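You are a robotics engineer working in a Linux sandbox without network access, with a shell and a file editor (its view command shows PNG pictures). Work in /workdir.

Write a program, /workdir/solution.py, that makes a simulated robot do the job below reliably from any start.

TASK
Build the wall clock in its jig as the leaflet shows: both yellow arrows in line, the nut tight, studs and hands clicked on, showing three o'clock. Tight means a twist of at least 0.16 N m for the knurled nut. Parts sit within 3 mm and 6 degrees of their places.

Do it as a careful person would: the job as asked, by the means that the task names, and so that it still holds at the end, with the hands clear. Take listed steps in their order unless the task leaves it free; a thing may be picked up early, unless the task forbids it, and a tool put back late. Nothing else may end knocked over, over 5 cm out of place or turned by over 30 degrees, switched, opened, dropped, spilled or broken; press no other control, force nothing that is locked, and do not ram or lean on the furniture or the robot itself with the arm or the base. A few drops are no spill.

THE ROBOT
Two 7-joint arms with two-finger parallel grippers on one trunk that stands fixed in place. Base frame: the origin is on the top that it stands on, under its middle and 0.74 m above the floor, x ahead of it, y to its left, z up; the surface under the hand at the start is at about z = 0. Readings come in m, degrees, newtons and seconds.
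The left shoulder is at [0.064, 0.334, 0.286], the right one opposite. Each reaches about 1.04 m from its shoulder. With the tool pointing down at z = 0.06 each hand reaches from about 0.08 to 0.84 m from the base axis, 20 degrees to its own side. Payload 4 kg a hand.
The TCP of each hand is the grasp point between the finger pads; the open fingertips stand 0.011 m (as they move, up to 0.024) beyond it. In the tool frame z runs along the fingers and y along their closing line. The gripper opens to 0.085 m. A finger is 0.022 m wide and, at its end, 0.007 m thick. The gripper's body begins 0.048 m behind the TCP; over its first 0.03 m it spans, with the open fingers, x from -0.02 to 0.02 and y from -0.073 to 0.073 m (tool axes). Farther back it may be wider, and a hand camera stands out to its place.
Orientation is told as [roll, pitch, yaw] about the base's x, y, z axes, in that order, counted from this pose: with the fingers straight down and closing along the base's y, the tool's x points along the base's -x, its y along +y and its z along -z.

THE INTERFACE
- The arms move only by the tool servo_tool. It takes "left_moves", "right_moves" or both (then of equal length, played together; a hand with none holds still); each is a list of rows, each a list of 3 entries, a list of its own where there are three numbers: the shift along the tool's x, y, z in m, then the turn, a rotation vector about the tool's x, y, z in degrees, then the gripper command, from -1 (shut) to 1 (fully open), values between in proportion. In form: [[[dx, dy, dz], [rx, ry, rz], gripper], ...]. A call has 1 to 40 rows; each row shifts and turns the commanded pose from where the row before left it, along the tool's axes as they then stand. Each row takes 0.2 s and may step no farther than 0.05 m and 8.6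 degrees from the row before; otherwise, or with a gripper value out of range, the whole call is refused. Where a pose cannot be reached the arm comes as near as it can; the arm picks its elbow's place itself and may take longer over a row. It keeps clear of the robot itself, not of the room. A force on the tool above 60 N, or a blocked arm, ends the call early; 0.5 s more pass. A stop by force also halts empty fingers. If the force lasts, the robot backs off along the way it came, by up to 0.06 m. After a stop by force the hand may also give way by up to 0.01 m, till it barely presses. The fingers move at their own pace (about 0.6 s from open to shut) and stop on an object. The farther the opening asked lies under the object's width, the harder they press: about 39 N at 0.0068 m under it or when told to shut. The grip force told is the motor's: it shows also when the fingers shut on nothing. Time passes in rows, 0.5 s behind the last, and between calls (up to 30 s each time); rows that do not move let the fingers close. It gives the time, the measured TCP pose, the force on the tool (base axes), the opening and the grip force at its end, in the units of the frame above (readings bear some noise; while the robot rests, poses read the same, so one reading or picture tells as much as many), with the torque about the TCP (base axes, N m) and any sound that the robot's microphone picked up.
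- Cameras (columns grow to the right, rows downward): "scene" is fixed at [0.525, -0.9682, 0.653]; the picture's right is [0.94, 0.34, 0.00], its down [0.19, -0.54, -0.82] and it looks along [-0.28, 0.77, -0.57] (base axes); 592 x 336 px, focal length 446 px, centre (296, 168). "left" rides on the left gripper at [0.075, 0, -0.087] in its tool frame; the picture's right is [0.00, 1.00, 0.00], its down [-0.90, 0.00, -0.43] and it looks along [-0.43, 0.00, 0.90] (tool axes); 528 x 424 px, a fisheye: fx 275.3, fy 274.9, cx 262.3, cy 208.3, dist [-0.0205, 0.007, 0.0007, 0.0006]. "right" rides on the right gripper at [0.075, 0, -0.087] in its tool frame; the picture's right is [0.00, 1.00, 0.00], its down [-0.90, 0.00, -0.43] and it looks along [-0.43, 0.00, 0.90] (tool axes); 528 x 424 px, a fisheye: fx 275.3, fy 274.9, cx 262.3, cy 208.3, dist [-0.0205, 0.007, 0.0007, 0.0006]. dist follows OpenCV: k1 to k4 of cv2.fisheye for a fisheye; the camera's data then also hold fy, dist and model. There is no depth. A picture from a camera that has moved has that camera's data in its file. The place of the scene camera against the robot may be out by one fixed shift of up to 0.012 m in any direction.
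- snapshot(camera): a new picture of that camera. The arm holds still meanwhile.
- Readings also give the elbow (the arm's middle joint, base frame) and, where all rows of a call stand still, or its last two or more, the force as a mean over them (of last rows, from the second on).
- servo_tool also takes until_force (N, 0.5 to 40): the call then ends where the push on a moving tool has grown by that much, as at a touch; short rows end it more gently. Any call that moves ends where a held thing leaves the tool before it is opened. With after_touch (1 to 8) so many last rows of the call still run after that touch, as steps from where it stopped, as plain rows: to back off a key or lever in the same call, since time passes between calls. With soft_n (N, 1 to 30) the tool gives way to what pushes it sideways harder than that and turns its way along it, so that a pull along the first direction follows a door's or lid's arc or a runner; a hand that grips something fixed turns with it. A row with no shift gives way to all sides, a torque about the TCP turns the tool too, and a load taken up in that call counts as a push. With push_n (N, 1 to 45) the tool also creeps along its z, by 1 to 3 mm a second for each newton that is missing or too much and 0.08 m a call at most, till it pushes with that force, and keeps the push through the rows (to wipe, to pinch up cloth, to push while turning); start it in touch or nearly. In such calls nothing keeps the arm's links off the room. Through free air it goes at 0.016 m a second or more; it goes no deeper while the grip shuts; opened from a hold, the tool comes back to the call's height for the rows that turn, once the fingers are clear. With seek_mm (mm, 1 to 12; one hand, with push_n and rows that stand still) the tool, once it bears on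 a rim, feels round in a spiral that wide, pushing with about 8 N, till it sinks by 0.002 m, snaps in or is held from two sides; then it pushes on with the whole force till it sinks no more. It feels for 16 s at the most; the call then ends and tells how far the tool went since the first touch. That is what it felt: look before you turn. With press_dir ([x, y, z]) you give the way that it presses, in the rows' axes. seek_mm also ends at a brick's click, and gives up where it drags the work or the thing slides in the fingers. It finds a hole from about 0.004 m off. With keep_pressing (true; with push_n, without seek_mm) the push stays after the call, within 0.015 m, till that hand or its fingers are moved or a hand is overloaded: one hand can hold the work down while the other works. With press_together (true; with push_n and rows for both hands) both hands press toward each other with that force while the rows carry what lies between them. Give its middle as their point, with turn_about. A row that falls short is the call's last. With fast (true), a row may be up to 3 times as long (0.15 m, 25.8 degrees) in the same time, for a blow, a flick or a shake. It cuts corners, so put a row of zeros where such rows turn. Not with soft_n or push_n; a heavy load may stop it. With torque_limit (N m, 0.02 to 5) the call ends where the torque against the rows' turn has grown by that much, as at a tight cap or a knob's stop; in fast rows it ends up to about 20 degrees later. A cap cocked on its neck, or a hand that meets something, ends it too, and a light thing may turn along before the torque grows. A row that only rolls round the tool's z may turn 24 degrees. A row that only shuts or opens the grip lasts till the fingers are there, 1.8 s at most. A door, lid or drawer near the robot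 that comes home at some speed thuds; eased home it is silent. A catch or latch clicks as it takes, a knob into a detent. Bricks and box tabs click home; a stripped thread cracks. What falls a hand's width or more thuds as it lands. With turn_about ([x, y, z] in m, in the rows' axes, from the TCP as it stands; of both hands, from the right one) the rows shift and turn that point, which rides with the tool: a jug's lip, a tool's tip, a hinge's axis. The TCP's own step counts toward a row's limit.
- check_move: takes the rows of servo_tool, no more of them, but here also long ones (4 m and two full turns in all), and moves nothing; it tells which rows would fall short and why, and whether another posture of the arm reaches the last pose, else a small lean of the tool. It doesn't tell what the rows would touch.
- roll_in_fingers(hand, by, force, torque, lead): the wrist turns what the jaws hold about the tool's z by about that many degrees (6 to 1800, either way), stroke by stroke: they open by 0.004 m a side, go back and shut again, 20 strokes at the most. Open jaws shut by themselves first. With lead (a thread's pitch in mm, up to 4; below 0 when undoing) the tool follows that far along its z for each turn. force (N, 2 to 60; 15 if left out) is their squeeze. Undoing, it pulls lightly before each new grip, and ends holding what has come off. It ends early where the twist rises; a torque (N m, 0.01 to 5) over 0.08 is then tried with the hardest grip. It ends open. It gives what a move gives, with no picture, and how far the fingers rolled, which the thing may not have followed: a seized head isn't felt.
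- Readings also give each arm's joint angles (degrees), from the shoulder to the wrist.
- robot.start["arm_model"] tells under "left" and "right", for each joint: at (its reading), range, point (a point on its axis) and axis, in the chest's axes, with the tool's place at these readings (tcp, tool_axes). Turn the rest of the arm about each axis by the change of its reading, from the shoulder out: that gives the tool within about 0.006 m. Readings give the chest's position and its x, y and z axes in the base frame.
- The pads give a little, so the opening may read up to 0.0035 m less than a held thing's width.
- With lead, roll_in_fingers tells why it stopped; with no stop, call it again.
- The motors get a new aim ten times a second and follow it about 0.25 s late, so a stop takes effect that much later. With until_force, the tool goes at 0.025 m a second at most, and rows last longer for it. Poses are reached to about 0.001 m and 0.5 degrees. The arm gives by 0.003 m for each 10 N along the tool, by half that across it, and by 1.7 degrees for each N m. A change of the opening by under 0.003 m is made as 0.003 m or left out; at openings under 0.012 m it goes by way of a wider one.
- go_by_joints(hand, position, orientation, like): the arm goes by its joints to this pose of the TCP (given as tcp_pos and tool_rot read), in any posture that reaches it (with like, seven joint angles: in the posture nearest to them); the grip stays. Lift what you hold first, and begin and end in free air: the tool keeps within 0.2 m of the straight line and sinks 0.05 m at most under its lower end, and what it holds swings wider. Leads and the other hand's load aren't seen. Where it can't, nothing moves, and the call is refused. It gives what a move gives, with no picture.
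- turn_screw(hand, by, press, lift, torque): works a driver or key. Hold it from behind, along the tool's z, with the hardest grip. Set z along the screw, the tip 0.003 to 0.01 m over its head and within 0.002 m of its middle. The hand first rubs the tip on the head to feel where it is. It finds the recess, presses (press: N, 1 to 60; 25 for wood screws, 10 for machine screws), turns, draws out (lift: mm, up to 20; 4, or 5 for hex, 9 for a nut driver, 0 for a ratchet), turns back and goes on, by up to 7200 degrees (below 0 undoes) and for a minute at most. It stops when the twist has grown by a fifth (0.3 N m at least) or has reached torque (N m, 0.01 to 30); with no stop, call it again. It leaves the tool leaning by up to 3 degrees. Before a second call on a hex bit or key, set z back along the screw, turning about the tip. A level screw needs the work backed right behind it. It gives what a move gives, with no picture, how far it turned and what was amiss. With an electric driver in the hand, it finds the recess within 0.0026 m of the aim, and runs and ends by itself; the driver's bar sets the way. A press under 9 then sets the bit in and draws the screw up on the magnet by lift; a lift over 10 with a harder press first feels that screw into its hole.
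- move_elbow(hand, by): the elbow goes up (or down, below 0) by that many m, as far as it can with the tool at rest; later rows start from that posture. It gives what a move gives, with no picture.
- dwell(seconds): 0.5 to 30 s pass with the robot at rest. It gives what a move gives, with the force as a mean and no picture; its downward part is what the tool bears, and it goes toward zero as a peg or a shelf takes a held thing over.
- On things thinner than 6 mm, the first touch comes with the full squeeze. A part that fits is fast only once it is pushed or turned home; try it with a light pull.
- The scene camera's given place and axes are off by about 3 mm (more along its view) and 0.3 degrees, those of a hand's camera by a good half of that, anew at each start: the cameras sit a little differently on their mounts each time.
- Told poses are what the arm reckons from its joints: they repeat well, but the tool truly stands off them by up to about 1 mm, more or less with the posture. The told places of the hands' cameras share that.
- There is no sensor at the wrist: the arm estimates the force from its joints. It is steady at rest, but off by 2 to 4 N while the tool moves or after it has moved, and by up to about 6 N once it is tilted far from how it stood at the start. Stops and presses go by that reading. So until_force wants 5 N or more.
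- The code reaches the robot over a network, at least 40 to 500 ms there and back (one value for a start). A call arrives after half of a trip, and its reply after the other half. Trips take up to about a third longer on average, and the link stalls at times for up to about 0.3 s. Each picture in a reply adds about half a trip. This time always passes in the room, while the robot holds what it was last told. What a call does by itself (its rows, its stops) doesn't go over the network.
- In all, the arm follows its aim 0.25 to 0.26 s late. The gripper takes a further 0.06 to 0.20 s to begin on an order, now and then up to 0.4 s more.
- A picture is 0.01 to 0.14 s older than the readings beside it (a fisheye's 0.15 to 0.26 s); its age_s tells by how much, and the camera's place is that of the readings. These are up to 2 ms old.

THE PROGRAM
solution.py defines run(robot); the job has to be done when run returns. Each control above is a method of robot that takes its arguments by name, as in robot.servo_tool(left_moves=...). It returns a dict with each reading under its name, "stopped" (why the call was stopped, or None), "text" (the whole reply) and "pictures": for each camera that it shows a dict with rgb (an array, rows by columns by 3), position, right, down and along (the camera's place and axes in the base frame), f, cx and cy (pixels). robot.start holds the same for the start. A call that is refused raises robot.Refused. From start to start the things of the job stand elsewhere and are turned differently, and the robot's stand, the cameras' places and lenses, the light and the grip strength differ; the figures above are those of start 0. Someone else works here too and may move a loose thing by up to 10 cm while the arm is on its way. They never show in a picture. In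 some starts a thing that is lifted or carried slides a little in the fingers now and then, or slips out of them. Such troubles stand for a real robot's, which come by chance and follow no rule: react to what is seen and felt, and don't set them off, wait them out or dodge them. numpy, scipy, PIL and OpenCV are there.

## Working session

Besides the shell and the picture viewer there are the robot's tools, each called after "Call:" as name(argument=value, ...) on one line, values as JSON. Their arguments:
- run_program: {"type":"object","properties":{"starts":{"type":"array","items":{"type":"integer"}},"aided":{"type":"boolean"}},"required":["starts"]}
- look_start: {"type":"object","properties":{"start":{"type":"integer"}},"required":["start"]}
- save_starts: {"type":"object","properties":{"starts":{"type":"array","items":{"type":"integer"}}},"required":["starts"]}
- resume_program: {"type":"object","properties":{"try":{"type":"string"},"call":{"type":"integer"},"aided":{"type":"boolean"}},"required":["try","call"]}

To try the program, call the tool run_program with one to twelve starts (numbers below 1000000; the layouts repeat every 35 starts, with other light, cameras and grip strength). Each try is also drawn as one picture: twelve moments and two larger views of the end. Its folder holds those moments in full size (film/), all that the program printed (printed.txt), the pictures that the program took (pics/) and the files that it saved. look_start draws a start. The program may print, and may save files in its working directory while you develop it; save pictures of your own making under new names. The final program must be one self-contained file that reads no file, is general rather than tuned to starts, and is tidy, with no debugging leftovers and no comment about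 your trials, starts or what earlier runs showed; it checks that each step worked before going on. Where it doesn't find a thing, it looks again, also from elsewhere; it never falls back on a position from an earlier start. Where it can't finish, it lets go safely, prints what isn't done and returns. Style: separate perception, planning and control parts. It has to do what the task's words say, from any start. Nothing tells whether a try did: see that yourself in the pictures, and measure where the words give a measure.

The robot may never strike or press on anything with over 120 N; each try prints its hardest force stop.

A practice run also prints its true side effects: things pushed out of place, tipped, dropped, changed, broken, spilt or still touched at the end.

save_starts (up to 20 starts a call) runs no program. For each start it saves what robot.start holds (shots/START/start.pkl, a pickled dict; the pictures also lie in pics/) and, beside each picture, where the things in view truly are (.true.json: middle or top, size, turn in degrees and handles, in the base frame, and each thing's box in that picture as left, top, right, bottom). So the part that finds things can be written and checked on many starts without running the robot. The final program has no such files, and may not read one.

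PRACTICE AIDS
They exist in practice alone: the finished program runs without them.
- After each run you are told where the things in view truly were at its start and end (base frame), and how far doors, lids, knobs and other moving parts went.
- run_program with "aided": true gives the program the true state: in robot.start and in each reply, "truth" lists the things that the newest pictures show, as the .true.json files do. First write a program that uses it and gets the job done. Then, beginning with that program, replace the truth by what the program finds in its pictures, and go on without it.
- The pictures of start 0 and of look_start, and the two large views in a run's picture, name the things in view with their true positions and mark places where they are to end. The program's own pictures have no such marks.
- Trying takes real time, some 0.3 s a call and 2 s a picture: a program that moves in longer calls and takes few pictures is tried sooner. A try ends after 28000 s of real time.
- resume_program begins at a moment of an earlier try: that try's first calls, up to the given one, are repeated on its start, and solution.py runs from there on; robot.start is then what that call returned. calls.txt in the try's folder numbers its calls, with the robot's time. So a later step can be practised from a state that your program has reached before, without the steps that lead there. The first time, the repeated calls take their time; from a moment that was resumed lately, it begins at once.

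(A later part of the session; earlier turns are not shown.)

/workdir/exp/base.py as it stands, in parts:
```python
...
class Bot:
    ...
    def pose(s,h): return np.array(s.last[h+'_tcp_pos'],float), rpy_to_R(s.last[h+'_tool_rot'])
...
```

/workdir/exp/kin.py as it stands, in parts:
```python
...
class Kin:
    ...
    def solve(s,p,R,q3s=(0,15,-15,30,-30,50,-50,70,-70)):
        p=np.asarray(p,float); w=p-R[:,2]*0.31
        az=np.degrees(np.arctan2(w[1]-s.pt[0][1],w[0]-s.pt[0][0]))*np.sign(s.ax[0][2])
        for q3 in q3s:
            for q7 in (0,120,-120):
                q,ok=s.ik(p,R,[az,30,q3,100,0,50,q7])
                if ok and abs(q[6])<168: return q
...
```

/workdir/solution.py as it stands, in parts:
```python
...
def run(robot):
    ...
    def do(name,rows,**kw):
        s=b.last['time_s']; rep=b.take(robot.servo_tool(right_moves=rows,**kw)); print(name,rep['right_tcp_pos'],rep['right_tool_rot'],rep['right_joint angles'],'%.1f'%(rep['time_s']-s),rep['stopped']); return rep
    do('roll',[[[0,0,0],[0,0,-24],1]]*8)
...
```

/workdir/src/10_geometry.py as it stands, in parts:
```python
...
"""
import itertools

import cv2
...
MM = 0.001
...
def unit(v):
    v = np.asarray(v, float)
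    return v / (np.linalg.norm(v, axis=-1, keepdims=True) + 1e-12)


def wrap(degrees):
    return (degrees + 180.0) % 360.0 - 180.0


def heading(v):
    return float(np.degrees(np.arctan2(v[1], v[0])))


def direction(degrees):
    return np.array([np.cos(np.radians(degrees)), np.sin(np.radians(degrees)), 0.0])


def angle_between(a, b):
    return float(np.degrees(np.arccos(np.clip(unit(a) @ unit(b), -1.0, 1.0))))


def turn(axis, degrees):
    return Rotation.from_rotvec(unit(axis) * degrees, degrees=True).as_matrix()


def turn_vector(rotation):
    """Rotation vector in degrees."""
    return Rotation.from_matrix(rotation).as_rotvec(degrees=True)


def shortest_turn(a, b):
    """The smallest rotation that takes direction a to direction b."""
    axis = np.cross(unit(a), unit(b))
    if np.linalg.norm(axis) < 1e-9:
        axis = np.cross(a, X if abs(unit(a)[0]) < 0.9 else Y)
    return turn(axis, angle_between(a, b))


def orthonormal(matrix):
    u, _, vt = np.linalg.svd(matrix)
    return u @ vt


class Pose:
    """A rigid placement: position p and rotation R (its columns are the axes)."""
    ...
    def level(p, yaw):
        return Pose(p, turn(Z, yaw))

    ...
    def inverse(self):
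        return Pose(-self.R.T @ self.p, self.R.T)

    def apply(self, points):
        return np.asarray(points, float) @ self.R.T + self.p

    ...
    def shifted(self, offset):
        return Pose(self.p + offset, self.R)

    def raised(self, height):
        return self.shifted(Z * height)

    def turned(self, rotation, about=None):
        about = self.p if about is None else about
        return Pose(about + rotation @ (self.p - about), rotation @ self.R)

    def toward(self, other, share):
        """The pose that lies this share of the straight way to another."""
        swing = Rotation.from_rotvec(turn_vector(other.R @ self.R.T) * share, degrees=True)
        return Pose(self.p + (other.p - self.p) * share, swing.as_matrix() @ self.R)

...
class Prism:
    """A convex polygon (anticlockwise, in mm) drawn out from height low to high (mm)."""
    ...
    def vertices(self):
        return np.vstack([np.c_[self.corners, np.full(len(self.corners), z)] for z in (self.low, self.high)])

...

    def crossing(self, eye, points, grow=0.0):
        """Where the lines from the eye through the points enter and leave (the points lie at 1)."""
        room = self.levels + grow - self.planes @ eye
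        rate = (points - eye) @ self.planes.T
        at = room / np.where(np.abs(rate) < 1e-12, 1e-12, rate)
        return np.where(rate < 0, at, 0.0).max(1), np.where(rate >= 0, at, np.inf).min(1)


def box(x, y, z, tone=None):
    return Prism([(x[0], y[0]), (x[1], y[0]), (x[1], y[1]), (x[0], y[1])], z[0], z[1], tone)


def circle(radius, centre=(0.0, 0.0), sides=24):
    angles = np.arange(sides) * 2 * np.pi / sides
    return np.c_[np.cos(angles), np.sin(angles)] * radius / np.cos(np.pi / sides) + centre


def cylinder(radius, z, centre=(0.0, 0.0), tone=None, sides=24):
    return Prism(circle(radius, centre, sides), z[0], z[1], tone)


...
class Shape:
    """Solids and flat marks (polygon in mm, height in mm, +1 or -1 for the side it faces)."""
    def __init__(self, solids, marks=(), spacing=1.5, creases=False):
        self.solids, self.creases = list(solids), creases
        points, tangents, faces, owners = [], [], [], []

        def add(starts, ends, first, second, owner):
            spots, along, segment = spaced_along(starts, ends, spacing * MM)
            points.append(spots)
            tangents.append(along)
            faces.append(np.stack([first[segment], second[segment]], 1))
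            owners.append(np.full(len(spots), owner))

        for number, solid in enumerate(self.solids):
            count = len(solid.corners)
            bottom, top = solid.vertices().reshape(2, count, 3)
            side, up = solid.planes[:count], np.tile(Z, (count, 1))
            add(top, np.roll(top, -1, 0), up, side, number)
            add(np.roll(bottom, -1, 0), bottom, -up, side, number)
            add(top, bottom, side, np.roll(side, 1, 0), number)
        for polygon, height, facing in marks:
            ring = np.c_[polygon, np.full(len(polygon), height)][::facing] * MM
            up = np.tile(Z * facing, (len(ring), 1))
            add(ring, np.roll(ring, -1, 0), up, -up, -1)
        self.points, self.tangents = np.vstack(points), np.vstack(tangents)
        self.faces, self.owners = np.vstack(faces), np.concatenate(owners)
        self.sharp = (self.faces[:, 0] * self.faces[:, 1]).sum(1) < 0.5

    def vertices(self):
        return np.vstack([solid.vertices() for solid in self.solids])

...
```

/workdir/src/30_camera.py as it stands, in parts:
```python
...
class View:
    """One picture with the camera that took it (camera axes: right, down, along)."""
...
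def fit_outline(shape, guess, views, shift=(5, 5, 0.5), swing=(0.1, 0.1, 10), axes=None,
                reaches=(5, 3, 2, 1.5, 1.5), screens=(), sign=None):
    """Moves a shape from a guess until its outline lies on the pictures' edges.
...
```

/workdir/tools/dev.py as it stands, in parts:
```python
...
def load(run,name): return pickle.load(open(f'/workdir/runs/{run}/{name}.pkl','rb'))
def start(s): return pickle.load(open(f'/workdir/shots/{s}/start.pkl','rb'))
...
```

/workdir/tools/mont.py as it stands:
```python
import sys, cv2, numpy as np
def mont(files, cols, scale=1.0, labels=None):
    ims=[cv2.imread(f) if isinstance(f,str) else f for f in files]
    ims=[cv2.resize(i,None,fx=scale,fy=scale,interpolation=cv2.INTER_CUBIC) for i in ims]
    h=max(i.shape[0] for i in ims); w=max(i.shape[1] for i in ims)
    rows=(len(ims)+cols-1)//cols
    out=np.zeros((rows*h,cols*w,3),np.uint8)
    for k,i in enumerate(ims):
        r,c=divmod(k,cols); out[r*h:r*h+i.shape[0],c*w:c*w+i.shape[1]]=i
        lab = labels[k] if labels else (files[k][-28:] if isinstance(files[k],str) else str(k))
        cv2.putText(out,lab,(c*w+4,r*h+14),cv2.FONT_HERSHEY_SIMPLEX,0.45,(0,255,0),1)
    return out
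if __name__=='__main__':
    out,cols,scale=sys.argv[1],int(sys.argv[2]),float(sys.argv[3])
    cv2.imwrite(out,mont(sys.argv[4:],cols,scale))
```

```bash
cd /workdir; cat > src/20_models.py <<'E'


# ======================================================================================
# Models (sizes in mm; every shape has z up and x toward its arrow, hanger or tip)
# ======================================================================================

POCKET_FLOOR = 40.0
MOVEMENT_HEIGHT = 16.0
DISC_RADIUS, DISC_THICKNESS = 90.0, 14.0
HOUR_RING = 74.0
PEG_RING = [80.0 * direction(angle)[:2] for angle in range(0, 360, 60)]
HOUR_SPOTS = {hour: HOUR_RING * direction(-30.0 * hour) for hour in range(1, 13)}
RACK_SPOTS = [(x, y) for x in (-42, 0, 42) for y in (-63, -21, 21, 63)]
WASHER_PEGS = [(-40, 52), (-40, 0), (-40, -52)]
HAND_PEGS = [(3, 39), (45, 39)]

JIG = Shape([cylinder(90, (0, 6), sides=48), box((-51, 51), (-51, 51), (6, POCKET_FLOOR)),
             box((51, 124), (-20, 20), (0, 38)),
             box((-34, -30.5), (-34, 34), (POCKET_FLOOR, 47), "wall"),
             box((-34, 34), (-34, -30.5), (POCKET_FLOOR, 47), "wall"),
             box((-34, 34), (30.5, 34), (POCKET_FLOOR, 47), "wall"),
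             box((30.5, 34), (-34, -14), (POCKET_FLOOR, 47), "wall"),
             box((30.5, 34), (14, 34), (POCKET_FLOOR, 47), "wall"),
             box((-11, 11), (90, 111), (0, 3)), box((-11, 11), (-111, -90), (0, 3)),
             *[cylinder(6, (6, 53), spot, sides=16) for spot in PEG_RING]],
            marks=[([(99.4, -14), (121.8, 0), (99.4, 14)], 38.5, 1)], spacing=3)
TRAY = Shape([box((-65, 65), (-75, 75), (0, 8)), box((-8, 58), (-2, 6), (8, 18)),
              *[cylinder(8, (8, 18), spot, sides=16) for spot in WASHER_PEGS],
              *[cylinder(4, (18, 24), spot, sides=12) for spot in WASHER_PEGS],
              *[cylinder(5, (8, 18), spot, sides=12) for spot in HAND_PEGS]], spacing=3)
RACK = Shape([box((-57, 57), (-78, 78), (0, 12))],
             marks=[(circle(3.3, spot, 12), 12, 1) for spot in RACK_SPOTS], spacing=3)
PEDESTAL = Shape([cylinder(60, (0, 50))], spacing=10)

MOVEMENT = Shape([box((-28, 28), (-28, 28), (0, MOVEMENT_HEIGHT)), box((28, 45.5), (-8.3, 8.3), (0, 2)),
                  cylinder(4.5, (MOVEMENT_HEIGHT, 38), sides=16), cylinder(3, (38, 46), sides=12),
                  cylinder(1.4, (46, 51), sides=8)])
DISC = Shape([cylinder(DISC_RADIUS, (0, DISC_THICKNESS), sides=72)], spacing=4)
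RUBBER_WASHER = Shape([cylinder(13, (0, 2))], marks=[(circle(4.9)[::-1], 2, 1)])
STEEL_WASHER = Shape([cylinder(11.4, (0, 1.6))], marks=[(circle(4.9)[::-1], 1.6, 1)])
NUT = Shape([cylinder(11.5, (0, 7))])
GOLD_STUD = Shape([cylinder(8.7, (0, 9), tone="one"), cylinder(3, (-7, 0), tone="one", sides=12)], spacing=1)
WHITE_STUD = Shape([cylinder(6, (0, 9), tone="one"), cylinder(3, (-7, 0), tone="one", sides=12)], spacing=1)


def clock_hand(length, shoulder, half_width):
    blade = [(5, -3.1), (shoulder, -half_width), (length, 0), (shoulder, half_width), (5, 3.1)]
    return Shape([cylinder(7, (0, 7), tone="one"), Prism(blade, 0, 1.5, "one")])


HOUR_HAND = clock_hand(47, 33, 5.6)
MINUTE_HAND = clock_hand(66, 46, 4.1)

# The robot's hand, in its tool frame.
DOWN = np.diag([-1.0, 1.0, -1.0])
FULL_OPENING = 0.085
PAD_HALF_WIDTH = 0.011
MOUNT = Pose([0.075, 0, -0.0873], orthonormal(np.array([[0, 1, 0], [-0.903, 0, -0.4297], [-0.4297, 0, 0.903]]).T))
FISHEYE_FIELD = 1.02
CLEAR_EDGE = 0.15


def fingertip(opening):
    """How far the fingertips stand beyond the TCP."""
    return float(np.interp(opening / MM, [0, 12, 20, 30, 45, 60, 72, 85], [23.6, 23.8, 23.6, 23.0, 21.2, 18.5, 15.2, 10.7])) * MM


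def finger_solids(opening, inner=0.0, outer=0.0):
    """Pads and knuckles; the pads are grown toward each other and sideways by so many mm."""
    gap, tip = opening / 2 / MM, fingertip(opening) / MM
    solids = []
    for side in (-1, 1):
        for half_width, (near, far), z in [(11 + outer, (-inner, 7.5 + outer), (tip - 37.5, tip)),
                                           (16 + outer, (0, 18 + outer), (tip - 45, tip - 35)),
                                           (20 + outer, (-8, 32 + outer), (tip - 62, tip - 45))]:
            solids.append(box((-half_width, half_width), sorted([side * (gap + near), side * (gap + far)]), z))
    return solids


def palm_solids(opening, margin=0.0):
    half_span = max(66.0, opening / 2 / MM + 32)
    blocks = [((-20, 20), (-half_span, half_span), (-100, fingertip(opening) / MM - 62)),
              ((-32, 32), (-40, 40), (-100, -70)), ((-42, 42), (-43, 43), (-170, -100)),
              ((40, 102), (-22, 22), (-122, -80)), ((-62, -35), (-28, 28), (-122, -85)),
              ((40, 86), (-46, 46), (-168, -138))]
    return [box(*[(low - margin, high + margin) for low, high in block]) for block in blocks]


def hand_outline(opening):
    """What of the own hand hides things from its camera."""
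    palm = box((-22, 22), (-75, 75), (-100, fingertip(opening) / MM - 62))
    return Shape([*finger_solids(opening, 0.8, 1.0), palm], spacing=50)


def upright(points, radius):
    """A round bar between two points (m), as a shape with its pose."""
    low, high = np.array(points, float)
    length = np.linalg.norm(high - low) / MM
    return Shape([cylinder(radius, (0, length), sides=8)], spacing=500), Pose(low, shortest_turn(Z, high - low))


# What stands on the table as part of the robot's trunk: the mast and the arms' feet.
TRUNK = [(Shape([cylinder(49, (0, 42), sides=16), cylinder(28, (42, 90), sides=8),
                 box((-122, 72), (-32, 32), (88, 127))], spacing=500), Pose()),
         upright([(0.02, 0, 0.11), (-0.1, 0, 0.6)], 24),
         upright([(0.06, 0.33, 0), (0.06, 0.33, 0.2)], 52), upright([(0.06, -0.33, 0), (0.06, -0.33, 0.2)], 52)]
E
cat > /tmp/a.py <<'E'
exec(open('/workdir/tools/dev.py').read())
ims=[]
for run,n in [('005_start0','disc1'),('005_start0','disc2'),('005_start0','jigfar'),('005_start0','jig225'),('005_start0','trayside'),('005_start0','mov215')]:
    ims.append(load(run,n)['pic']['rgb'][...,::-1].copy())
cv2.imwrite('v/a.png',mont(ims,3,1.0))
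E
python3 /tmp/a.py
```

```text
(no output)
```

View /workdir/v/a.png

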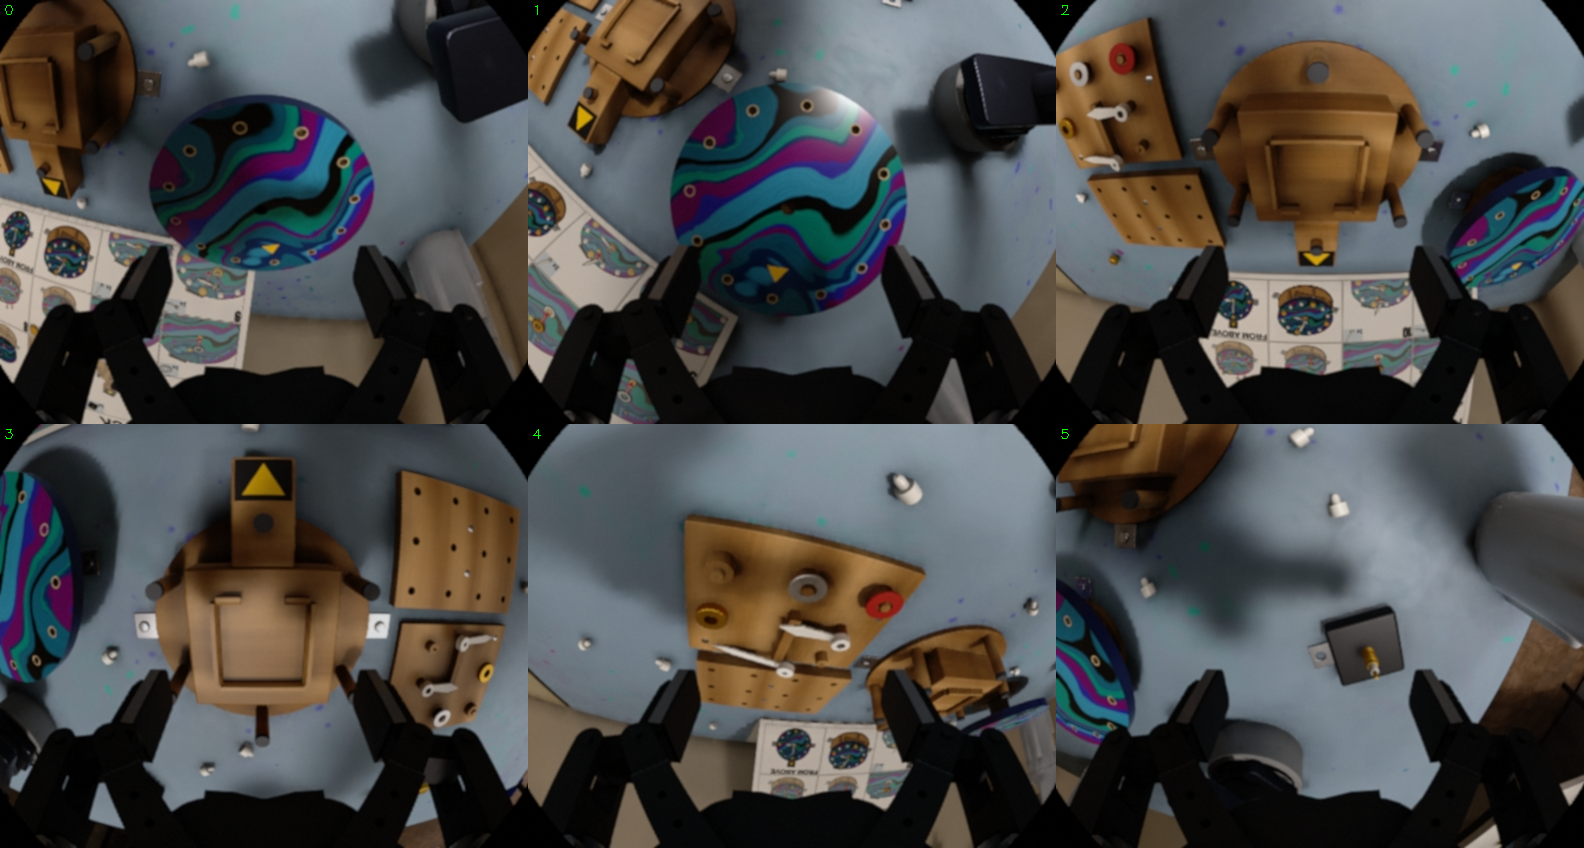

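```bash
cd /workdir; python3 - <<'E'
import re
p='src/10_geometry.py'; s=open(p).read()
s=s.replace("import itertools\n","import functools\nimport itertools\n")
s=s.replace("""        self.sharp = (self.faces[:, 0] * self.faces[:, 1]).sum(1) < 0.5
""","""        self.sharp = (self.faces[:, 0] * self.faces[:, 1]).sum(1) < 0.5
        self.low, self.high = self.vertices().min(0), self.vertices().max(0)
""")
s=s.replace('''    def crossing(self, eye''','''    def skin(self, spacing):
        """Points about so many mm apart on the surface of the bounding box."""
        low, high = self.vertices().min(0), self.vertices().max(0)
        ticks = [np.linspace(a, b, int((b - a) / MM / spacing) + 2) for a, b in zip(low, high)]
        grid = np.stack(np.meshgrid(*ticks), -1).reshape(-1, 3)
        return grid[((grid == low) | (grid == high)).any(1)]

    def crossing(self, eye''')
open(p,'w').write(s)
E
cat > src/60_kinematics.py <<'E'


# ======================================================================================
# Planning: kinematics, clearance and routes
# ======================================================================================

JOINT_MARGIN = 3.0
CRUISE_HEIGHTS = (0.15, 0.25, 0.36)


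class Chain:
    """The joints of one arm (degrees), from the shoulder to the wrist."""

    def __init__(self, start, hand):
        model = start["arm_model"][hand]
        chest = Pose(start["chest position"], orthonormal(np.array(start["chest axes"], float).T))
        self.limits = np.array(model["range"], float)
        self._anchor(chest @ Pose(model["tcp"], orthonormal(np.array(model["tool_axes"], float).T)),
                     chest.apply(model["point"]), unit(np.array(model["axis"], float) @ chest.R.T))
        self._anchor(*self.forward(-np.array(model["at"], float)))
        self.shoulder = np.r_[self.points[0, :2], self.points[1, 2]]
        self.upper, self.lower = np.diff(self.points[1::2, 2])
        self.wrist_to_tool = self.tool.p[2] - self.points[5, 2]
        self.senses = np.sign(self.axes.sum(1))

    def _anchor(self, tool, points, axes):
        self.tool, self.points, self.axes = tool, points, axes
        self.spin = np.cross(np.eye(3)[None], axes[:, None])
        self.spin_twice = self.spin @ self.spin

    def forward(self, joints):
        """The tool's pose, a point on each joint's axis, and these axes."""
        angles = np.radians(joints)[:, None, None]
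        steps = np.eye(3) + np.sin(angles) * self.spin + (1 - np.cos(angles)) * self.spin_twice
        rotation, shift = np.eye(3), np.zeros(3)
        points, axes = np.empty((7, 3)), np.empty((7, 3))
        for i, step in enumerate(steps):
            points[i], axes[i] = rotation @ self.points[i] + shift, rotation @ self.axes[i]
            rotation = rotation @ step
            shift = points[i] - rotation @ self.points[i]
        return Pose(shift, rotation) @ self.tool, points, axes

    def margin(self, joints):
        return float(np.minimum(joints - self.limits[:, 0], self.limits[:, 1] - joints).min())

    def track(self, joints, goal):
        """The joints that reach a near goal with the least motion, as the arm does it; else None."""
        for _ in range(12):
            tool, points, axes = self.forward(joints)
            swing = goal.R @ tool.R.T
            error = np.r_[goal.p - tool.p, 0.15 * (swing - swing.T)[(2, 0, 1), (1, 2, 0)]]
            if np.linalg.norm(error) < 0.3 * MM:
                return joints if self.margin(joints) >= JOINT_MARGIN else None
            jacobian = np.vstack([np.cross(axes, tool.p - points).T, 0.3 * axes.T])
            step = np.degrees(jacobian.T @ np.linalg.solve(jacobian @ jacobian.T + 1e-5 * np.eye(6), error))
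            joints = joints + step * min(1.0, 15.0 / np.abs(step).max())
        return None

    def follow(self, joints, goals):
        """The postures along straight tool moves through the goals; None if the arm can't follow."""
        trail, here = [], self.forward(joints)[0]
        for goal in goals:
            distance, angle = here.gap(goal)
            count = int(max(distance / 0.025, angle / 10.0)) + 1
            for share in np.arange(1, count + 1) / count:
                before, joints = joints, self.track(joints, here.toward(goal, share))
                if joints is None or np.abs(joints - before).max() > 25.0:
                    return None
                trail.append(joints)
            here = goal
        return trail

    def _rough_postures(self, goal, swivel):
        reach = goal.p - goal.axis * self.wrist_to_tool - self.shoulder
        cosine = (reach @ reach - self.upper ** 2 - self.lower ** 2) / (2 * self.upper * self.lower)
        if abs(cosine) >= 1.0:
            return
        elbow = np.degrees(np.arccos(cosine))
        folded = turn(Z, swivel) @ (self.upper * Z + self.lower * turn(Y, elbow) @ Z)
        ahead = reach[0] ** 2 + reach[1] ** 2 - folded[1] ** 2
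        if ahead <= 0.0:
            return
        lean = np.degrees(np.arctan2(np.sqrt(ahead), reach[2]) - np.arctan2(folded[0], folded[2]))
        base = wrap(heading(reach) - heading([np.sqrt(ahead), folded[1]]))
        forearm = turn(Z, base) @ turn(Y, lean) @ turn(Z, swivel) @ turn(Y, elbow)
        wrist = forearm.T @ goal.R @ self.tool.R.T
        bend = angle_between(wrist[:, 2], Z)
        for sense in (1.0, -1.0):
            roll = heading(sense * wrist[:, 2])
            spin = heading((turn(Y, -sense * bend) @ turn(Z, -roll) @ wrist)[:, 0])
            yield np.array([base, lean, swivel, elbow, roll, sense * bend, spin]) * self.senses

    def strain(self, joints):
        """How awkward a posture is: twisted limbs and joints near their stops."""
        room = np.minimum(joints - self.limits[:, 0], self.limits[:, 1] - joints)
        return float((joints[2] / 60) ** 2 + (joints[4] / 130) ** 2 + (np.maximum(0.0, 1 - room / 20) ** 2).sum() * 2)

    def postures(self, goal, swivels=(0, 25, -25, 50, -50, 75, -75)):
        """Postures that put the tool at the goal, the easiest first."""
        rough = [joints for swivel in swivels for joints in self._rough_postures(goal, swivel)
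                 if self.margin(joints) > 0.0]
        for joints in sorted(rough, key=self.strain):
            exact = self.track(joints, goal)
            if exact is not None:
                yield exact

    def limbs(self, joints):
        """The tool's pose and points along the middle of the arm's links."""
        tool, points, _ = self.forward(joints)
        corners = np.array([points[1], points[3], points[5], tool.p - tool.axis * 0.19])
        shares = np.linspace(0.0, 1.0, 9)[1:, None, None]
        return tool, (corners[:-1] + (corners[1:] - corners[:-1]) * shares).reshape(-1, 3)

    def bodies(self, joints):
        """The arm as an obstacle."""
        tool, points, _ = self.forward(joints)
        corners = [points[1], points[3], points[5], tool.p - tool.axis * 0.15]
        return [*(upright(pair, 65) for pair in zip(corners, corners[1:])), (hand_bulk(), tool)]


@functools.lru_cache(maxsize=None)
def hand_bulk():
    return Shape(finger_solids(FULL_OPENING, 42, 10) + palm_solids(FULL_OPENING, 15), spacing=500)


@functools.lru_cache(maxsize=None)
def _hand_probes(opening_mm, margin):
    opening = opening_mm * MM
    fingers = [solid.skin(4 if solid.high > 0 else 9) for solid in finger_solids(opening, 0.0, margin)]
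    return np.vstack(fingers + [solid.skin(16) for solid in palm_solids(opening, margin + 3)])


def hand_probes(opening, margin):
    """Points on the hand's surface (tool frame), grown sideways by a margin in mm."""
    return _hand_probes(round(opening / MM), margin)


def touches(points, bodies, radius=0.0):
    """Whether any point comes within the radius of any body (shape, pose)."""
    middle = points.mean(0)
    spread = np.linalg.norm(points - middle, axis=1).max() + radius
    for shape, pose in bodies:
        centre = pose.local(middle)
        if (centre < shape.low - spread).any() or (centre > shape.high + spread).any():
            continue
        local = pose.local(points)
        near = local[((local > shape.low - radius) & (local < shape.high + radius)).all(1)]
        if len(near) and shape.distance(near).min() < radius:
            return True
    return False


class Mover:
    """An arm with its hand and load among obstacles."""

    LINK_RADIUS = 0.058
    TRAVEL_MARGIN = 0.008

    def __init__(self, chain, bodies, probes):
        self.chain, self.bodies, self.probes = chain, bodies, probes

    def hand_fits(self, tool, margin=0.0):
        return not touches(tool.apply(self.probes), self.bodies, margin)

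    def links_fit(self, joints):
        return not touches(self.chain.limbs(joints)[1], self.bodies, self.LINK_RADIUS)

    def fits(self, joints):
        return self.links_fit(joints) and self.hand_fits(self.chain.forward(joints)[0], self.TRAVEL_MARGIN)

    def can_go_on(self, joints, onward):
        trail = self.chain.follow(joints, onward)
        return trail is not None and all(self.links_fit(posture) for posture in [joints, *trail[-1:]])

    def posture_for(self, goal, onward=()):
        """A free posture at the goal from which the tool can move on through further poses."""
        for joints in itertools.islice(self.chain.postures(goal), 6):
            if self.can_go_on(joints, onward):
                return joints
        return None

    def _sweep(self, joints, target):
        """The legs and postures of a move by joints, cut up so that the tool keeps near its line."""
        count = int(np.abs(target - joints).max() / 5.0) + 2
        trail = list(np.linspace(joints, target, count + 1))
        places = np.array([self.chain.forward(posture)[0].p for posture in trail])
        stray = np.linalg.norm(places - np.linspace(places[0], places[-1], len(places)), axis=1).max()
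        if stray < 0.15 and places[:, 2].min() > min(places[0, 2], places[-1, 2]) - 0.035:
            return [target], trail[1:]
        (first_legs, first), (last_legs, last) = (self._sweep(*ends) for ends in (
            (joints, trail[count // 2]), (trail[count // 2], target)))
        return first_legs + last_legs, first + last

    def _trace(self, joints, stops):
        """Checks a way through poses (straight moves) and postures (moves by joints)."""
        legs, trail = [], [joints]
        for stop in stops:
            if isinstance(stop, Pose):
                new_legs, part = [stop], self.chain.follow(trail[-1], [stop])
            else:
                new_legs, part = self._sweep(trail[-1], stop)
            if part is None:
                return None, None
            legs, trail = legs + new_legs, trail + part
        return legs, trail[1:]

    def route(self, joints, goal, posture, onward=()):
        """Legs (poses for straight moves, postures for moves by joints) to the goal, or None."""
        here = self.chain.forward(joints)[0]

        def above(pose, height):
            return pose.raised(max(0.0, height - pose.p[2]))

        def ways():
            for height in (0.0, *CRUISE_HEIGHTS[:2]):
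                yield [above(here, height), above(goal, height), goal]
            for via in ([], [self.chain.rest]):
                for height in (0.0, *CRUISE_HEIGHTS):
                    climb = self.chain.follow(posture, [above(goal, height)])
                    if climb is not None:
                        yield [above(here, height), *via, climb[-1], goal]

        for stops in ways():
            legs, trail = self._trace(joints, stops)
            if (trail and self.chain.strain(trail[-1]) < self.chain.strain(posture) + 0.5
                    and self.can_go_on(trail[-1], onward) and all(self.fits(step) for step in trail[1:])):
                return legs
        return None
E
cat > src/70_control.py <<'E'


# ======================================================================================
# Control
# ======================================================================================

class Setback(Exception):
    """A step didn't work out and may be tried again."""


class Rig:
    """The link to the robot, with its newest readings."""

    def __init__(self, robot):
        self.robot, self.readings = robot, dict(robot.start)

    def call(self, control, **arguments):
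        try:
            reply = getattr(self.robot, control)(**arguments)
        except self.robot.Refused as refusal:
            raise Setback(f"{control} was refused: {refusal}") from None
        self.readings.update(reply)
        return reply


class Arm:
    """One arm with its gripper and camera."""

    MAX_ROWS = 40
    TOUCH = 6.0

    def __init__(self, rig, hand):
        self.rig, self.hand = rig, hand
        self.chain = Chain(rig.readings, hand)
        self.grip = FULL_OPENING
        picture = View(rig.readings["pictures"][hand])
        self.mount = self.pose.inverse() @ picture.camera

    def _reading(self, name):
        return np.array(self.rig.readings[f"{self.hand}_{name}"], float)

    @property
    def pose(self):
        angles = Rotation.from_euler("xyz", self._reading("tool_rot"), degrees=True)
        return Pose(self._reading("tcp_pos"), angles.as_matrix() @ DOWN)

    @property
    def joints(self):
        return self._reading("joint angles")

    @property
    def opening(self):
        return float(self._reading("width"))

    @property
    def force(self):
        return self._reading("wrist_force")

    def look(self):
        picture = self.rig.call("snapshot", camera=self.hand)["pictures"][self.hand]
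        return View(picture, self.pose @ self.mount, self.pose, self.opening)

    def still(self, count=1):
        return [[[0.0] * 3, [0.0] * 3, float(np.clip(2 * self.grip / FULL_OPENING - 1, -1, 1))]] * count

    def rows(self, start, goal, count):
        """Rows for a straight move in so many equal steps."""
        swing = turn_vector(start.R.T @ goal.R) / count
        return [[(start.toward(goal, i / count).R.T @ (goal.p - start.p) / count).tolist(), swing.tolist(),
                 self.still()[0][2]] for i in range(count)]

    def rows_through(self, goals, step):
        rows, here = [], self.pose
        for goal in goals:
            distance, angle = here.gap(goal)
            if distance > 0.05 * MM or angle > 0.05:
                rows += self.still(1 if rows else 0) + self.rows(here, goal, int(max(distance / step, angle / 8.0)) + 1)
                here = goal
        return rows

    def play(self, rows, **options):
        """Sends rows; tells why the arm was stopped, if it was."""
        for first in range(0, len(rows), self.MAX_ROWS):
            moves = {f"{self.hand}_moves": rows[first:first + self.MAX_ROWS]}
            stopped = self.rig.call("servo_tool", **moves, **options)["stopped"]
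            if stopped:
                return stopped
        return None

    def glide(self, *goals, step=0.035):
        """Moves straight through free air."""
        stopped = self.play(self.rows_through(goals, step))
        if stopped or self.pose.gap(goals[-1])[0] > 5 * MM:
            raise Setback(f"the {self.hand} arm didn't get through: {stopped or 'out of reach'}")

    def feel(self, goal, force=TOUCH, step=0.003):
        """Moves slowly toward a goal; tells whether the tool met something on the way."""
        return self.play(self.rows_through([goal], step), until_force=force) is not None

    def swing(self, joints):
        """Goes to a posture by the joints."""
        goal = self.chain.forward(joints)[0]
        angles = Rotation.from_matrix(goal.R @ DOWN).as_euler("xyz", degrees=True)
        stopped = self.rig.call("go_by_joints", hand=self.hand, position=goal.p.tolist(),
                                orientation=angles.tolist(), like=joints.tolist())["stopped"]
        if stopped:
            raise Setback(f"the {self.hand} arm didn't get through: {stopped}")

    def follow(self, legs):
        """Goes along a route of poses and postures."""
        for straight, group in itertools.groupby(legs, lambda leg: isinstance(leg, Pose)):
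            if not straight:
                for joints in group:
                    self.swing(joints)
                continue
            goals = [goal for goal in group]
            if any(self.pose.gap(goal)[0] > 2.5 * MM or self.pose.gap(goal)[1] > 1.5 for goal in goals):
                self.glide(*goals)

    def set_grip(self, opening):
        self.grip = opening
        self.play(self.still())
E
cat > /tmp/a.py <<'E'
exec(open('/workdir/tools/dev.py').read())
s=start(0)
for h in ('left','right'):
    c=Chain(s,h); q=np.array(s[h+'_joint angles']); T=c.forward(q)[0]; print(T.p,s[h+'_tcp_pos'],c.senses,c.upper,c.lower,c.wrist_to_tool)
    t=time.time(); P=list(c.postures(T)); print(time.time()-t,np.round(P[:4],1), np.round(next(c._rough_postures(T,0)),1))
    t=time.time(); tr=c.follow(q,[T.shifted([0.1,0,-0.2]).turned(turn(Z,30))]); print(time.time()-t,None if tr is None else (len(tr),tr[-1].round(1)))
print(len(hand_probes(0.03,2)))
E
python3 /tmp/a.py
```

```text
[ 0.4575635  -0.04392554  0.36627161] [0.4577, -0.0437, 0.3662] [-1.  1.  1.  1.  1.  1.  1.] 0.4208125453606875 0.3143239255368451 0.30949998637745013
0.0036344528198242188 [[ 43.1  33.8   0.   48.9   0.   97.3 137. ]
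 [ 54.   34.4  25.1  49.7 -14.   98.3 145.2]
 [ 32.8  35.8 -24.9  48.3  14.4  98.3 128.8]
 [ 63.6  37.9  50.4  50.3 -28.9 101.7 153.7]] [ 43.3  33.8   0.   48.9   0.   97.3 136.8]
0.003358125686645508 (9, array([ 39. ,  49.3,   5.2,  56.3,  -4. ,  74.6, 115.5]))
[ 0.383518   -0.50623483  0.34860108] [0.3839, -0.5063, 0.3489] [ 1.  1. -1.  1. -1.  1. -1.] 0.4207529233141885 0.31433896823482654 0.30949998096369535
0.003125905990600586 [[ -28.6    7.9    0.1   90.3    0.    82.  -151.4]
 [  -7.4    7.8   25.    90.9   -3.3   82.1 -147.4]
 [ -49.5    9.3  -24.9   89.6    4.    82.1 -155.7]
 [  13.     9.5   50.1   91.5   -7.3   82.5 -142.3]] [ -28.5    7.9   -0.    90.2    0.1   82.  -151.6]
0.003082752227783203 (9, array([ -10.4,   30.5,   18.2,   98.2,  -11.3,   53.2, -117.1]))
1692
```

```bash
cd /workdir; cat > tools/build.py <<'E'
"""build.py [exp files...]: concatenates src (and experiment files) into solution.py"""
import sys, glob
files=sorted(glob.glob('/workdir/src/[0-9]*.py'))
out=''.join(open(f).read() for f in files)
for f in sys.argv[1:]: out+='\n\n'+open(f).read()
open('/workdir/solution.py','w').write(out)
compile(out,'solution.py','exec'); print(len(out.splitlines()),'lines')
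E
cat > exp/lab.py <<'E'
import pickle, time, os
np.set_printoptions(suppress=True, linewidth=200, precision=2)
LOG = open('log.txt', 'w')
def say(*a):
    print(*a, file=LOG); LOG.flush()
class Rec:
    def __init__(s, robot, st):
        s.r = robot; s.Refused = robot.Refused; s.n = 0
        s.start = dict(robot.start)
        if 'arm_model' not in s.start or robot.start['time_s'] > 0:
            base = pickle.load(open(f'/workdir/shots/{st}/start.pkl', 'rb'))
            s.base = base
        else: s.base = s.start
    def __getattr__(s, name):
        def f(**kw):
            t = time.time(); rep = getattr(s.r, name)(**kw); s.n += 1
            hands = [h for h in ('left', 'right') if h + '_moves' in kw or kw.get('hand') == h]
            opt = {k: v for k, v in kw.items() if 'moves' not in k and k not in ('position', 'orientation', 'like', 'hand')}
            say(f"  #{s.n} {name} {opt} t={rep['time_s']}", *[f"{h[0]} n={len(kw.get(h+'_moves',[]))} p={np.array(rep[h+'_tcp_pos'])*1000} r={rep[h+'_tool_rot']} F={rep[h+'_wrist_force']} M={rep[h+'_moment']} w={rep[h+'_width']} g={rep[h+'_gripper_force']} q={np.round(rep[h+'_joint angles']).astype(int)}" for h in hands], rep['stopped'] or '')
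            extra = [l for l in rep['text'].split('\n') if not l.startswith(('left_', 'right_', 'time_s', 'chest'))]
            if name != 'snapshot' and extra: say('     TEXT', ' | '.join(extra)[:600])
            return rep
        return f
def tool_at(p, yaw, lean=0.0):
    """camera side toward yaw; lean>0: fingers point toward the camera side"""
    R = turn(Z, yaw + 180) @ DOWN
    return Pose(p, R @ turn(Y, lean))
class Lab:
    def __init__(s, robot, st=0, jig=None):
        s.rec = Rec(robot, st); s.rig = Rig(s.rec)
        now = dict(s.rig.readings); s.rig.readings.update(s.rec.base)
        s.L, s.R = Arm(s.rig, 'left'), Arm(s.rig, 'right'); s.rig.readings.update(now)
        if st == 0: s.R.mount = Pose(MOUNT.p + np.array([-0.72, -0.41, -0.6]) * MM, MOUNT.R @ turn([0.27, -0.146, -0.04], 0.31).T)
        for a in (s.L, s.R): a.chain.rest = np.array([0, -8, 0, 62, 0, 105, 150.0 * (1 if a is s.L else -1)])
        s.jig = jig or Pose.level([0.3245, -0.128, 0], 45)
        J = s.jig
        leaf = Pose(J.apply([0.19, 0.0225, 0]), J.R @ turn(Y, 30))
        s.fix = {'table': (Shape([box((-2000, 2000), (-2000, 2000), (-100, 0))], spacing=5000), Pose()),
                 'walls': (Shape([box((420, 600), (-2000, 2000), (0, 2000)), box((-2000, 2000), (770, 900), (0, 2000))], spacing=5000), J),
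                 'leaf': (Shape([box((-8, 60), (-215, 215), (0, 320))], spacing=5000), leaf),
                 'jig': (JIG, J), 'tray': (TRAY, J @ Pose([-0.0609, -0.1974, 0])), 'rack': (RACK, J @ Pose([0.0758, -0.1872, 0])),
                 'ped': (PEDESTAL, J @ Pose([0.059, 0.2153, 0]))}
        s.n = 0
    def mover(s, arm, held=None, margin=2):
        other = s.L if arm is s.R else s.R
        probes = hand_probes(arm.opening, margin)
        if held is not None: probes = np.vstack([probes, held])
        return Mover(arm.chain, [*s.fix.values(), *TRUNK, *other.chain.bodies(other.joints)], probes)
    def go(s, arm, goal, onward=(), held=None):
        t = time.time(); m = s.mover(arm, held); q = m.posture_for(goal, onward)
        if q is None: raise Setback('no posture')
        legs = m.route(arm.joints, goal, q, onward)
        if legs is None: raise Setback('no route')
        say('go', arm.hand, goal.p * 1000, ''.join('L' if isinstance(l, Pose) else 'J' for l in legs), 'plan %.2f' % (time.time() - t))
        arm.follow(legs)
    def look(s, arm, name):
        v = arm.look(); pic = s.rig.readings['pictures'][arm.hand]
        pickle.dump(dict(pic=pic, tool=(v.tool.p, v.tool.R), cam=(v.camera.p, v.camera.R), opening=v.opening), open(name + '.pkl', 'wb'))
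        return v
    def fit(s, name, shape, guess, views, **kw):
        f = fit_outline(shape, guess, views, **kw)
        say('fit', name, f.pose.p * 1000, 'moved', (f.pose.p - guess.p) * 1000, 'yaw %.1f tilt %.1f score %.2f n %d' % (f.pose.yaw, f.pose.tilt, f.score, f.count))
        return f.pose
    def settle(s, arm, goal, tol=0.25):
        for _ in range(3):
            if arm.pose.gap(goal)[0] < tol * MM: break
            arm.glide(goal)
E
cat >> tools/dev.py <<'E'
def labview(run,name):
    d=load(run,name); v=View(d['pic'],Pose(*d['cam']),Pose(*d['tool']),d['opening']); v.raw=d['pic']['rgb']; return v
E
cat > exp/a1.py <<'E'
def run(robot):
    b = Lab(robot); L, R = b.L, b.R
    try:
        say('can read', os.path.exists('/workdir/shots/0/start.pkl'), os.getcwd(), os.cpu_count())
        # jig by the right arm
        views = []
        for yaw in (225, 135):
            b.go(R, tool_at(b.jig.p + Z * 0.14 - direction(yaw) * 0.03, yaw)); views.append(b.look(R, f'jig{yaw}'))
        b.jig = b.fit('jig', JIG, b.jig, views)
        # touch pocket floor, wall top, peg, with closed fingers
        R.set_grip(0)
        for name, spot, z in (('floor', (0, 0), 0.04), ('peg', (-0.04, 0.0693), 0.053)):
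            p = b.jig.apply([*spot, z + 0.0236])
            b.go(R, tool_at(p + Z * 0.03, 135)); R.glide(tool_at(p + Z * 0.006, 135)); R.feel(tool_at(p - Z * 0.008, 135), step=0.002)
            say('TOUCH', name, R.pose.p[2] * 1000 - 23.6); R.glide(R.pose.raised(0.03))
        R.set_grip(FULL_OPENING)
        R.swing(np.array([-60, 0, 0, 80, 0, 90, -120.0]))
        # movement by the left arm
        mov = Pose.level([0.059, -0.157, 0], 73); mov = mov.shifted(-direction(73) * 0.00875)
        yaw = 73 + 180
        b.go(L, tool_at(mov.p + Z * 0.11, yaw)); v = b.look(L, 'mov')
        mov = b.fit('mov', MOVEMENT, mov, [v], reaches=(8, 5, 3, 2, 1.5, 1.5))
        yaw = mov.yaw + 180
        g = tool_at(mov.p + Z * (0.0085 + fingertip(0.056)), yaw)
        L.set_grip(0.075); L.glide(g.raised(0.03)); L.feel(g, 8); L.set_grip(0.04)
        grasp = L.pose.inverse() @ mov
        L.glide(L.pose.raised(0.10)); v = b.look(L, 'movheld')
        held = b.fit('movheld', MOVEMENT, L.pose @ grasp, [v], shift=(2, 1, 0.5), swing=(1, 1, 2), axes=L.pose.R); grasp = L.pose.inverse() @ held
        seat = b.jig.raised(0.04) @ grasp.inverse()
        b.go(L, seat.raised(0.05), held=grasp.apply(MOVEMENT.vertices())); v = b.look(L, 'movover')
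        j2 = b.fit('jig by left', JIG, b.jig, [v], screens=[(MOVEMENT, L.pose @ grasp)])
        seat = j2.raised(0.04) @ grasp.inverse()
        L.glide(seat.raised(0.012)); L.feel(seat.raised(-0.004), step=0.002); say('seat gap', (L.pose.p - seat.p) * 1000)
        L.set_grip(0.07); L.glide(L.pose.raised(0.07)); v = b.look(L, 'movin')
        b.fit('movin', MOVEMENT, j2.raised(0.04), [v])
    except Setback as e:
        say('SETBACK', e)
E
python3 tools/build.py exp/lab.py exp/a1.py; python3 -c "
import sys; sys.path.insert(0,'tools')
exec(open('tools/dev.py').read())
J=Pose.level([0.3245,-0.128,0],45)
print(J.local(np.array([[.293,.174,.019],[.583,-.109,.018],[.685,-.006,.27],[.421,-.3106,0],[.5105,-.2068,0],[.214,.066,0]])))"
```

```text
951 lines
[[ 0.19127238  0.23582011  0.019     ]
 [ 0.19622213 -0.16935207  0.018     ]
 [ 0.34117902 -0.16864497  0.27      ]
 [-0.06088189 -0.1973535   0.        ]
 [ 0.07580185 -0.18724188  0.        ]
 [ 0.05904342  0.21531401  0.        ]]
```

```bash
cd /workdir; sed -i 's/J.apply(\[0.19, 0.0225, 0\])/J.apply([0.183, 0.033, 0])/' exp/lab.py; python3 tools/build.py exp/lab.py exp/a1.py
cat > tools/fake.py <<'E'
"""dry run of solution.py on a kinematic stand-in (pictures are the start's): catches typos"""
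import sys, pickle, os, numpy as np
os.makedirs('/tmp/dry',exist_ok=True); os.chdir('/tmp/dry')
ns={}; exec(compile(open('/workdir/solution.py').read(),'solution.py','exec'),ns); globals().update({k:v for k,v in ns.items() if not k.startswith('__')})
class Fake:
    class Refused(Exception): pass
    def __init__(s,st):
        s.start=pickle.load(open(f'/workdir/shots/{st}/start.pkl','rb')); s.d=dict(s.start); s.c={h:Chain(s.start,h) for h in('left','right')}
        s.q={h:np.array(s.start[h+'_joint angles']) for h in s.c}
    def rep(s,**k):
        for h in s.c:
            T=s.c[h].forward(s.q[h])[0]; s.d[h+'_tcp_pos']=T.p.tolist(); s.d[h+'_tool_rot']=Rotation.from_matrix(T.R@DOWN).as_euler('xyz',degrees=True).round(1).tolist(); s.d[h+'_joint angles']=s.q[h].tolist()
        s.d['time_s']=round(s.d['time_s'],1)
        return {**s.d,'text':'',**k}
    def servo_tool(s,**kw):
        for h in s.c:
            rows=kw.get(h+'_moves')
            if not rows: continue
            T=s.c[h].forward(s.q[h])[0]
            for d,r,g in rows:
                assert np.linalg.norm(d)<=0.05 and np.linalg.norm(r)<=8.6 and len(rows)<=40
                T=T@Pose(d,Rotation.from_rotvec(r,degrees=True).as_matrix()); s.d[h+'_width']=(g+1)/2*0.085
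                q=s.c[h].track(s.q[h],T)
                if q is not None: s.q[h]=q
        s.d['time_s']+=0.5+0.2*len(kw.get('left_moves') or kw.get('right_moves'))
        return s.rep()
    def go_by_joints(s,hand,position,orientation,like):
        s.d['time_s']+=max(2.6,np.abs(s.q[hand]-like).max()/20); s.q[hand]=np.array(like); return s.rep()
    def __getattr__(s,n): return lambda **k: s.rep()
ns['run'](Fake(int(sys.argv[1]) if len(sys.argv)>1 else 0))
E
python3 tools/fake.py; grep -v '^  ' /tmp/dry/log.txt
```

```text
951 lines
can read True /tmp/dry 2
SETBACK no posture
```

```bash
cd /workdir; cat > /tmp/a.py <<'E'
import os; os.chdir('/tmp/dry')
exec(open('/workdir/solution.py').read())
class F: 
    Refused=Exception; start=pickle.load(open('/workdir/shots/0/start.pkl','rb'))
b=Lab(F); R=b.R
for yaw in (225,135):
    g=tool_at(b.jig.p + Z * 0.14 - direction(yaw) * 0.03, yaw); m=b.mover(R)
    for q in R.chain.postures(g):
        print(yaw,q,[i for i,bd in enumerate(m.bodies) if touches(R.chain.limbs(q)[1],[bd],0.058)],[i for i,bd in enumerate(m.bodies) if touches(g.apply(m.probes),[bd],0.008)])
E
python3 /tmp/a.py
```

```text
225 [  57.18   21.49   25.19  117.09  -12.97   44.04 -159.14] [14] []
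225 [  75.24   26.42   50.85  117.69  -27.55   48.34 -143.38] [14] []
225 [  2.36  29.37 -49.03 115.18  29.62  48.59 156.92] [14] []
225 [ -8.86  42.82 -73.07 114.84  48.14  60.81 137.84] [14] []
225 [  88.36   39.34   76.96  118.03  -45.11   60.67 -123.86] [14] []
225 [ 75.31  26.46  50.84 117.62 152.44 -48.39  36.52] [14] []
225 [   2.43   29.32  -49.05  115.24 -150.4   -48.56  -23.18] [14] []
225 [ 57.29  21.51  25.18 117.05 167.03 -44.06  20.74] [14] []
225 [  19.02   22.95  -24.78  115.73 -166.4   -44.05   -6.91] [14] []
225 [ 88.38  39.39  76.93 117.93 134.87 -60.74  56.04] [14] []
225 [  -8.84   42.76  -73.1   114.94 -131.89  -60.77  -42.26] [14] []
135 [ 32.13  18.13   0.03 120.61  -0.02  41.26 102.91] [14] []
135 [ 12.61  20.3  -24.75 119.93  12.49  42.18  89.68] [14] []
135 [ 52.09  18.81  25.2  121.31 -11.81  42.17 115.74] [14] []
135 [ -4.59  26.31 -48.96 119.41  27.68  46.1   73.76] [14] []
135 [ 70.85  23.3   50.9  121.91 -25.38  45.81 130.96] [14] []
135 [-16.45  39.37 -72.86 119.07  46.02  57.39  54.01] [14] []
135 [ 84.78  35.75  77.17 122.25 -42.72  57.12 151.16] [14] []
135 [ 70.93  23.33  50.89 121.84 154.61 -45.86 -49.14] [14] []
135 [  -4.51   26.27  -48.98  119.46 -152.34  -46.08 -106.35] [14] []
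135 [ 84.81  35.81  77.14 122.15 137.26 -57.19 -28.94] [14] []
135 [ -16.42   39.3   -72.9   119.16 -134.02  -57.35 -126.08] [14] []
135 [ 52.19  18.83  25.19 121.27 168.19 -42.19 -64.39] [14] []
135 [  12.72   20.28  -24.77  119.95 -167.51  -42.19  -90.45] [14] []
```

```bash
cd /workdir; cat >> exp/lab.py <<'E'
    def park(s, arm):
        q = arm.chain.rest.copy(); q[6] = np.clip(arm.joints[6], -150, 150)
        m = s.mover(arm)
        for h in (0, 0.2, 0.3):
            legs, trail = m._trace(arm.joints, [arm.pose.raised(max(0, h - arm.pose.p[2])), q])
            if trail and all(m.fits(x) for x in trail[1:]): return arm.follow(legs)
        raise Setback('cannot park')
E
sed -i 's/        # jig by the right arm/        b.park(L)/; s/R.swing(np.array(\[-60, 0, 0, 80, 0, 90, -120.0\]))/b.park(R)/' exp/a1.py; python3 tools/build.py exp/lab.py exp/a1.py;python3 tools/fake.py; grep -v '^  ' /tmp/dry/log.txt
```

```text
958 lines
can read True /tmp/dry 2
go right [ 345.71 -106.79  140.  ] LJL plan 0.03
go right [ 345.71 -149.21  140.  ] LJL plan 0.05
fit jig [ 324.66 -127.88   -0.2 ] moved [ 0.16  0.12 -0.2 ] yaw 44.9 tilt 0.0 score 0.06 n 1635
go right [ 324.66 -127.89   93.4 ] LLL plan 0.01
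TOUCH floor 31.79977667679863
go right [ 247.4  -107.07  106.41] LLL plan 0.01
TOUCH peg 44.81020925390806
SETBACK no route
```

```bash
cd /workdir; cat > /tmp/a.py <<'E'
import os; os.chdir('/tmp/dry')
exec(open('/workdir/solution.py').read())
class F: 
    Refused=Exception; start=pickle.load(open('/workdir/shots/0/start.pkl','rb'))
b=Lab(F); R=b.L
b.rig.readings['right_joint angles']=b.R.chain.rest
mov = Pose.level([0.059, -0.157, 0], 73); mov = mov.shifted(-direction(73) * 0.00875)
for yaw in (73,163,253,343):
  for z in (0.03,0.11,0.2):
    g=tool_at(mov.p + Z * z, yaw); m=b.mover(R)
    for q in list(R.chain.postures(g))[:1]:
        print(yaw,z,q,[i for i,bd in enumerate(m.bodies) if touches(R.chain.limbs(q)[1],[bd],0.058)],[i for i,bd in enumerate(m.bodies) if touches(g.apply(m.probes),[bd],0.008)], m.route(R.chain.rest,g,q) is not None)
E
python3 /tmp/a.py
```

```text
73 0.03 [ 105.95   46.71   25.16   96.75  -27.15   42.7  -140.47] [8] [] False
73 0.11 [ 106.03   38.58   25.15   93.49  -19.56   52.34 -146.64] [] [] True
73 0.2 [ 106.01   31.53   25.12   86.52  -14.17   65.11 -151.17] [] [] True
163 0.03 [ 90.26  44.95  -0.    96.03   0.01  39.01 106.72] [] [] True
163 0.11 [ 90.27  37.16   0.01  92.78  -0.    50.06 106.73] [] [] True
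163 0.2 [ 90.27  30.46   0.02  85.81  -0.01  63.72 106.73] [] [] True
253 0.03 [90.25 44.96 -0.01 96.02  0.02 39.02 16.71] [] [10] False
253 0.11 [90.26 37.17 -0.   92.76  0.   50.07 16.72] [] [10, 11] False
253 0.2 [90.27 30.47  0.01 85.8  -0.01 63.73 16.73] [] [11] False
343 0.03 [ 90.25  44.96  -0.01  96.02   0.02  39.02 -73.29] [] [] True
343 0.11 [ 90.25  37.17  -0.    92.77   0.    50.06 -73.27] [] [] True
343 0.2 [ 90.26  30.47   0.01  85.8   -0.01  63.73 -73.26] [] [] True
```

```bash
cd /workdir; sed -i 's/yaw = 73 + 180/yaw = 73 + 90/; s/yaw = mov.yaw + 180/yaw = mov.yaw + 90/' exp/a1.py; python3 tools/build.py exp/lab.py exp/a1.py;python3 tools/fake.py; grep -v '^  ' /tmp/dry/log.txt
```

```text
958 lines
can read True /tmp/dry 2
go right [ 345.71 -106.79  140.  ] LJL plan 0.04
go right [ 345.71 -149.21  140.  ] LJL plan 0.06
fit jig [ 324.66 -127.88   -0.2 ] moved [ 0.16  0.12 -0.2 ] yaw 44.9 tilt 0.0 score 0.06 n 1635
go right [ 324.66 -127.89   93.4 ] LLL plan 0.01
TOUCH floor 31.79977667679863
go right [ 247.4  -107.07  106.41] LLL plan 0.01
TOUCH peg 44.81020925390806
go left [  56.44 -165.37  110.  ] LJJL plan 0.06
fit mov [  56.31 -165.01    0.24] moved [-0.13  0.35  0.24] yaw 72.9 tilt 0.0 score 0.27 n 278
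fit movheld [  56.58 -164.92  100.18] moved [ 0.27  0.1  -0.05] yaw 73.2 tilt 0.9 score 0.21 n 195
go left [ 324.71 -127.56  117.57] LLL plan 0.02
fit jig by left [ 324.73 -127.43   -0.32] moved [ 0.07  0.46 -0.12] yaw 44.8 tilt 0.0 score 0.17 n 550
seat gap [ 0.    0.02 -4.  ]
fit movin [ 324.53 -127.36   39.79] moved [-0.19  0.07  0.11] yaw 44.8 tilt 0.0 score 0.27 n 278
```

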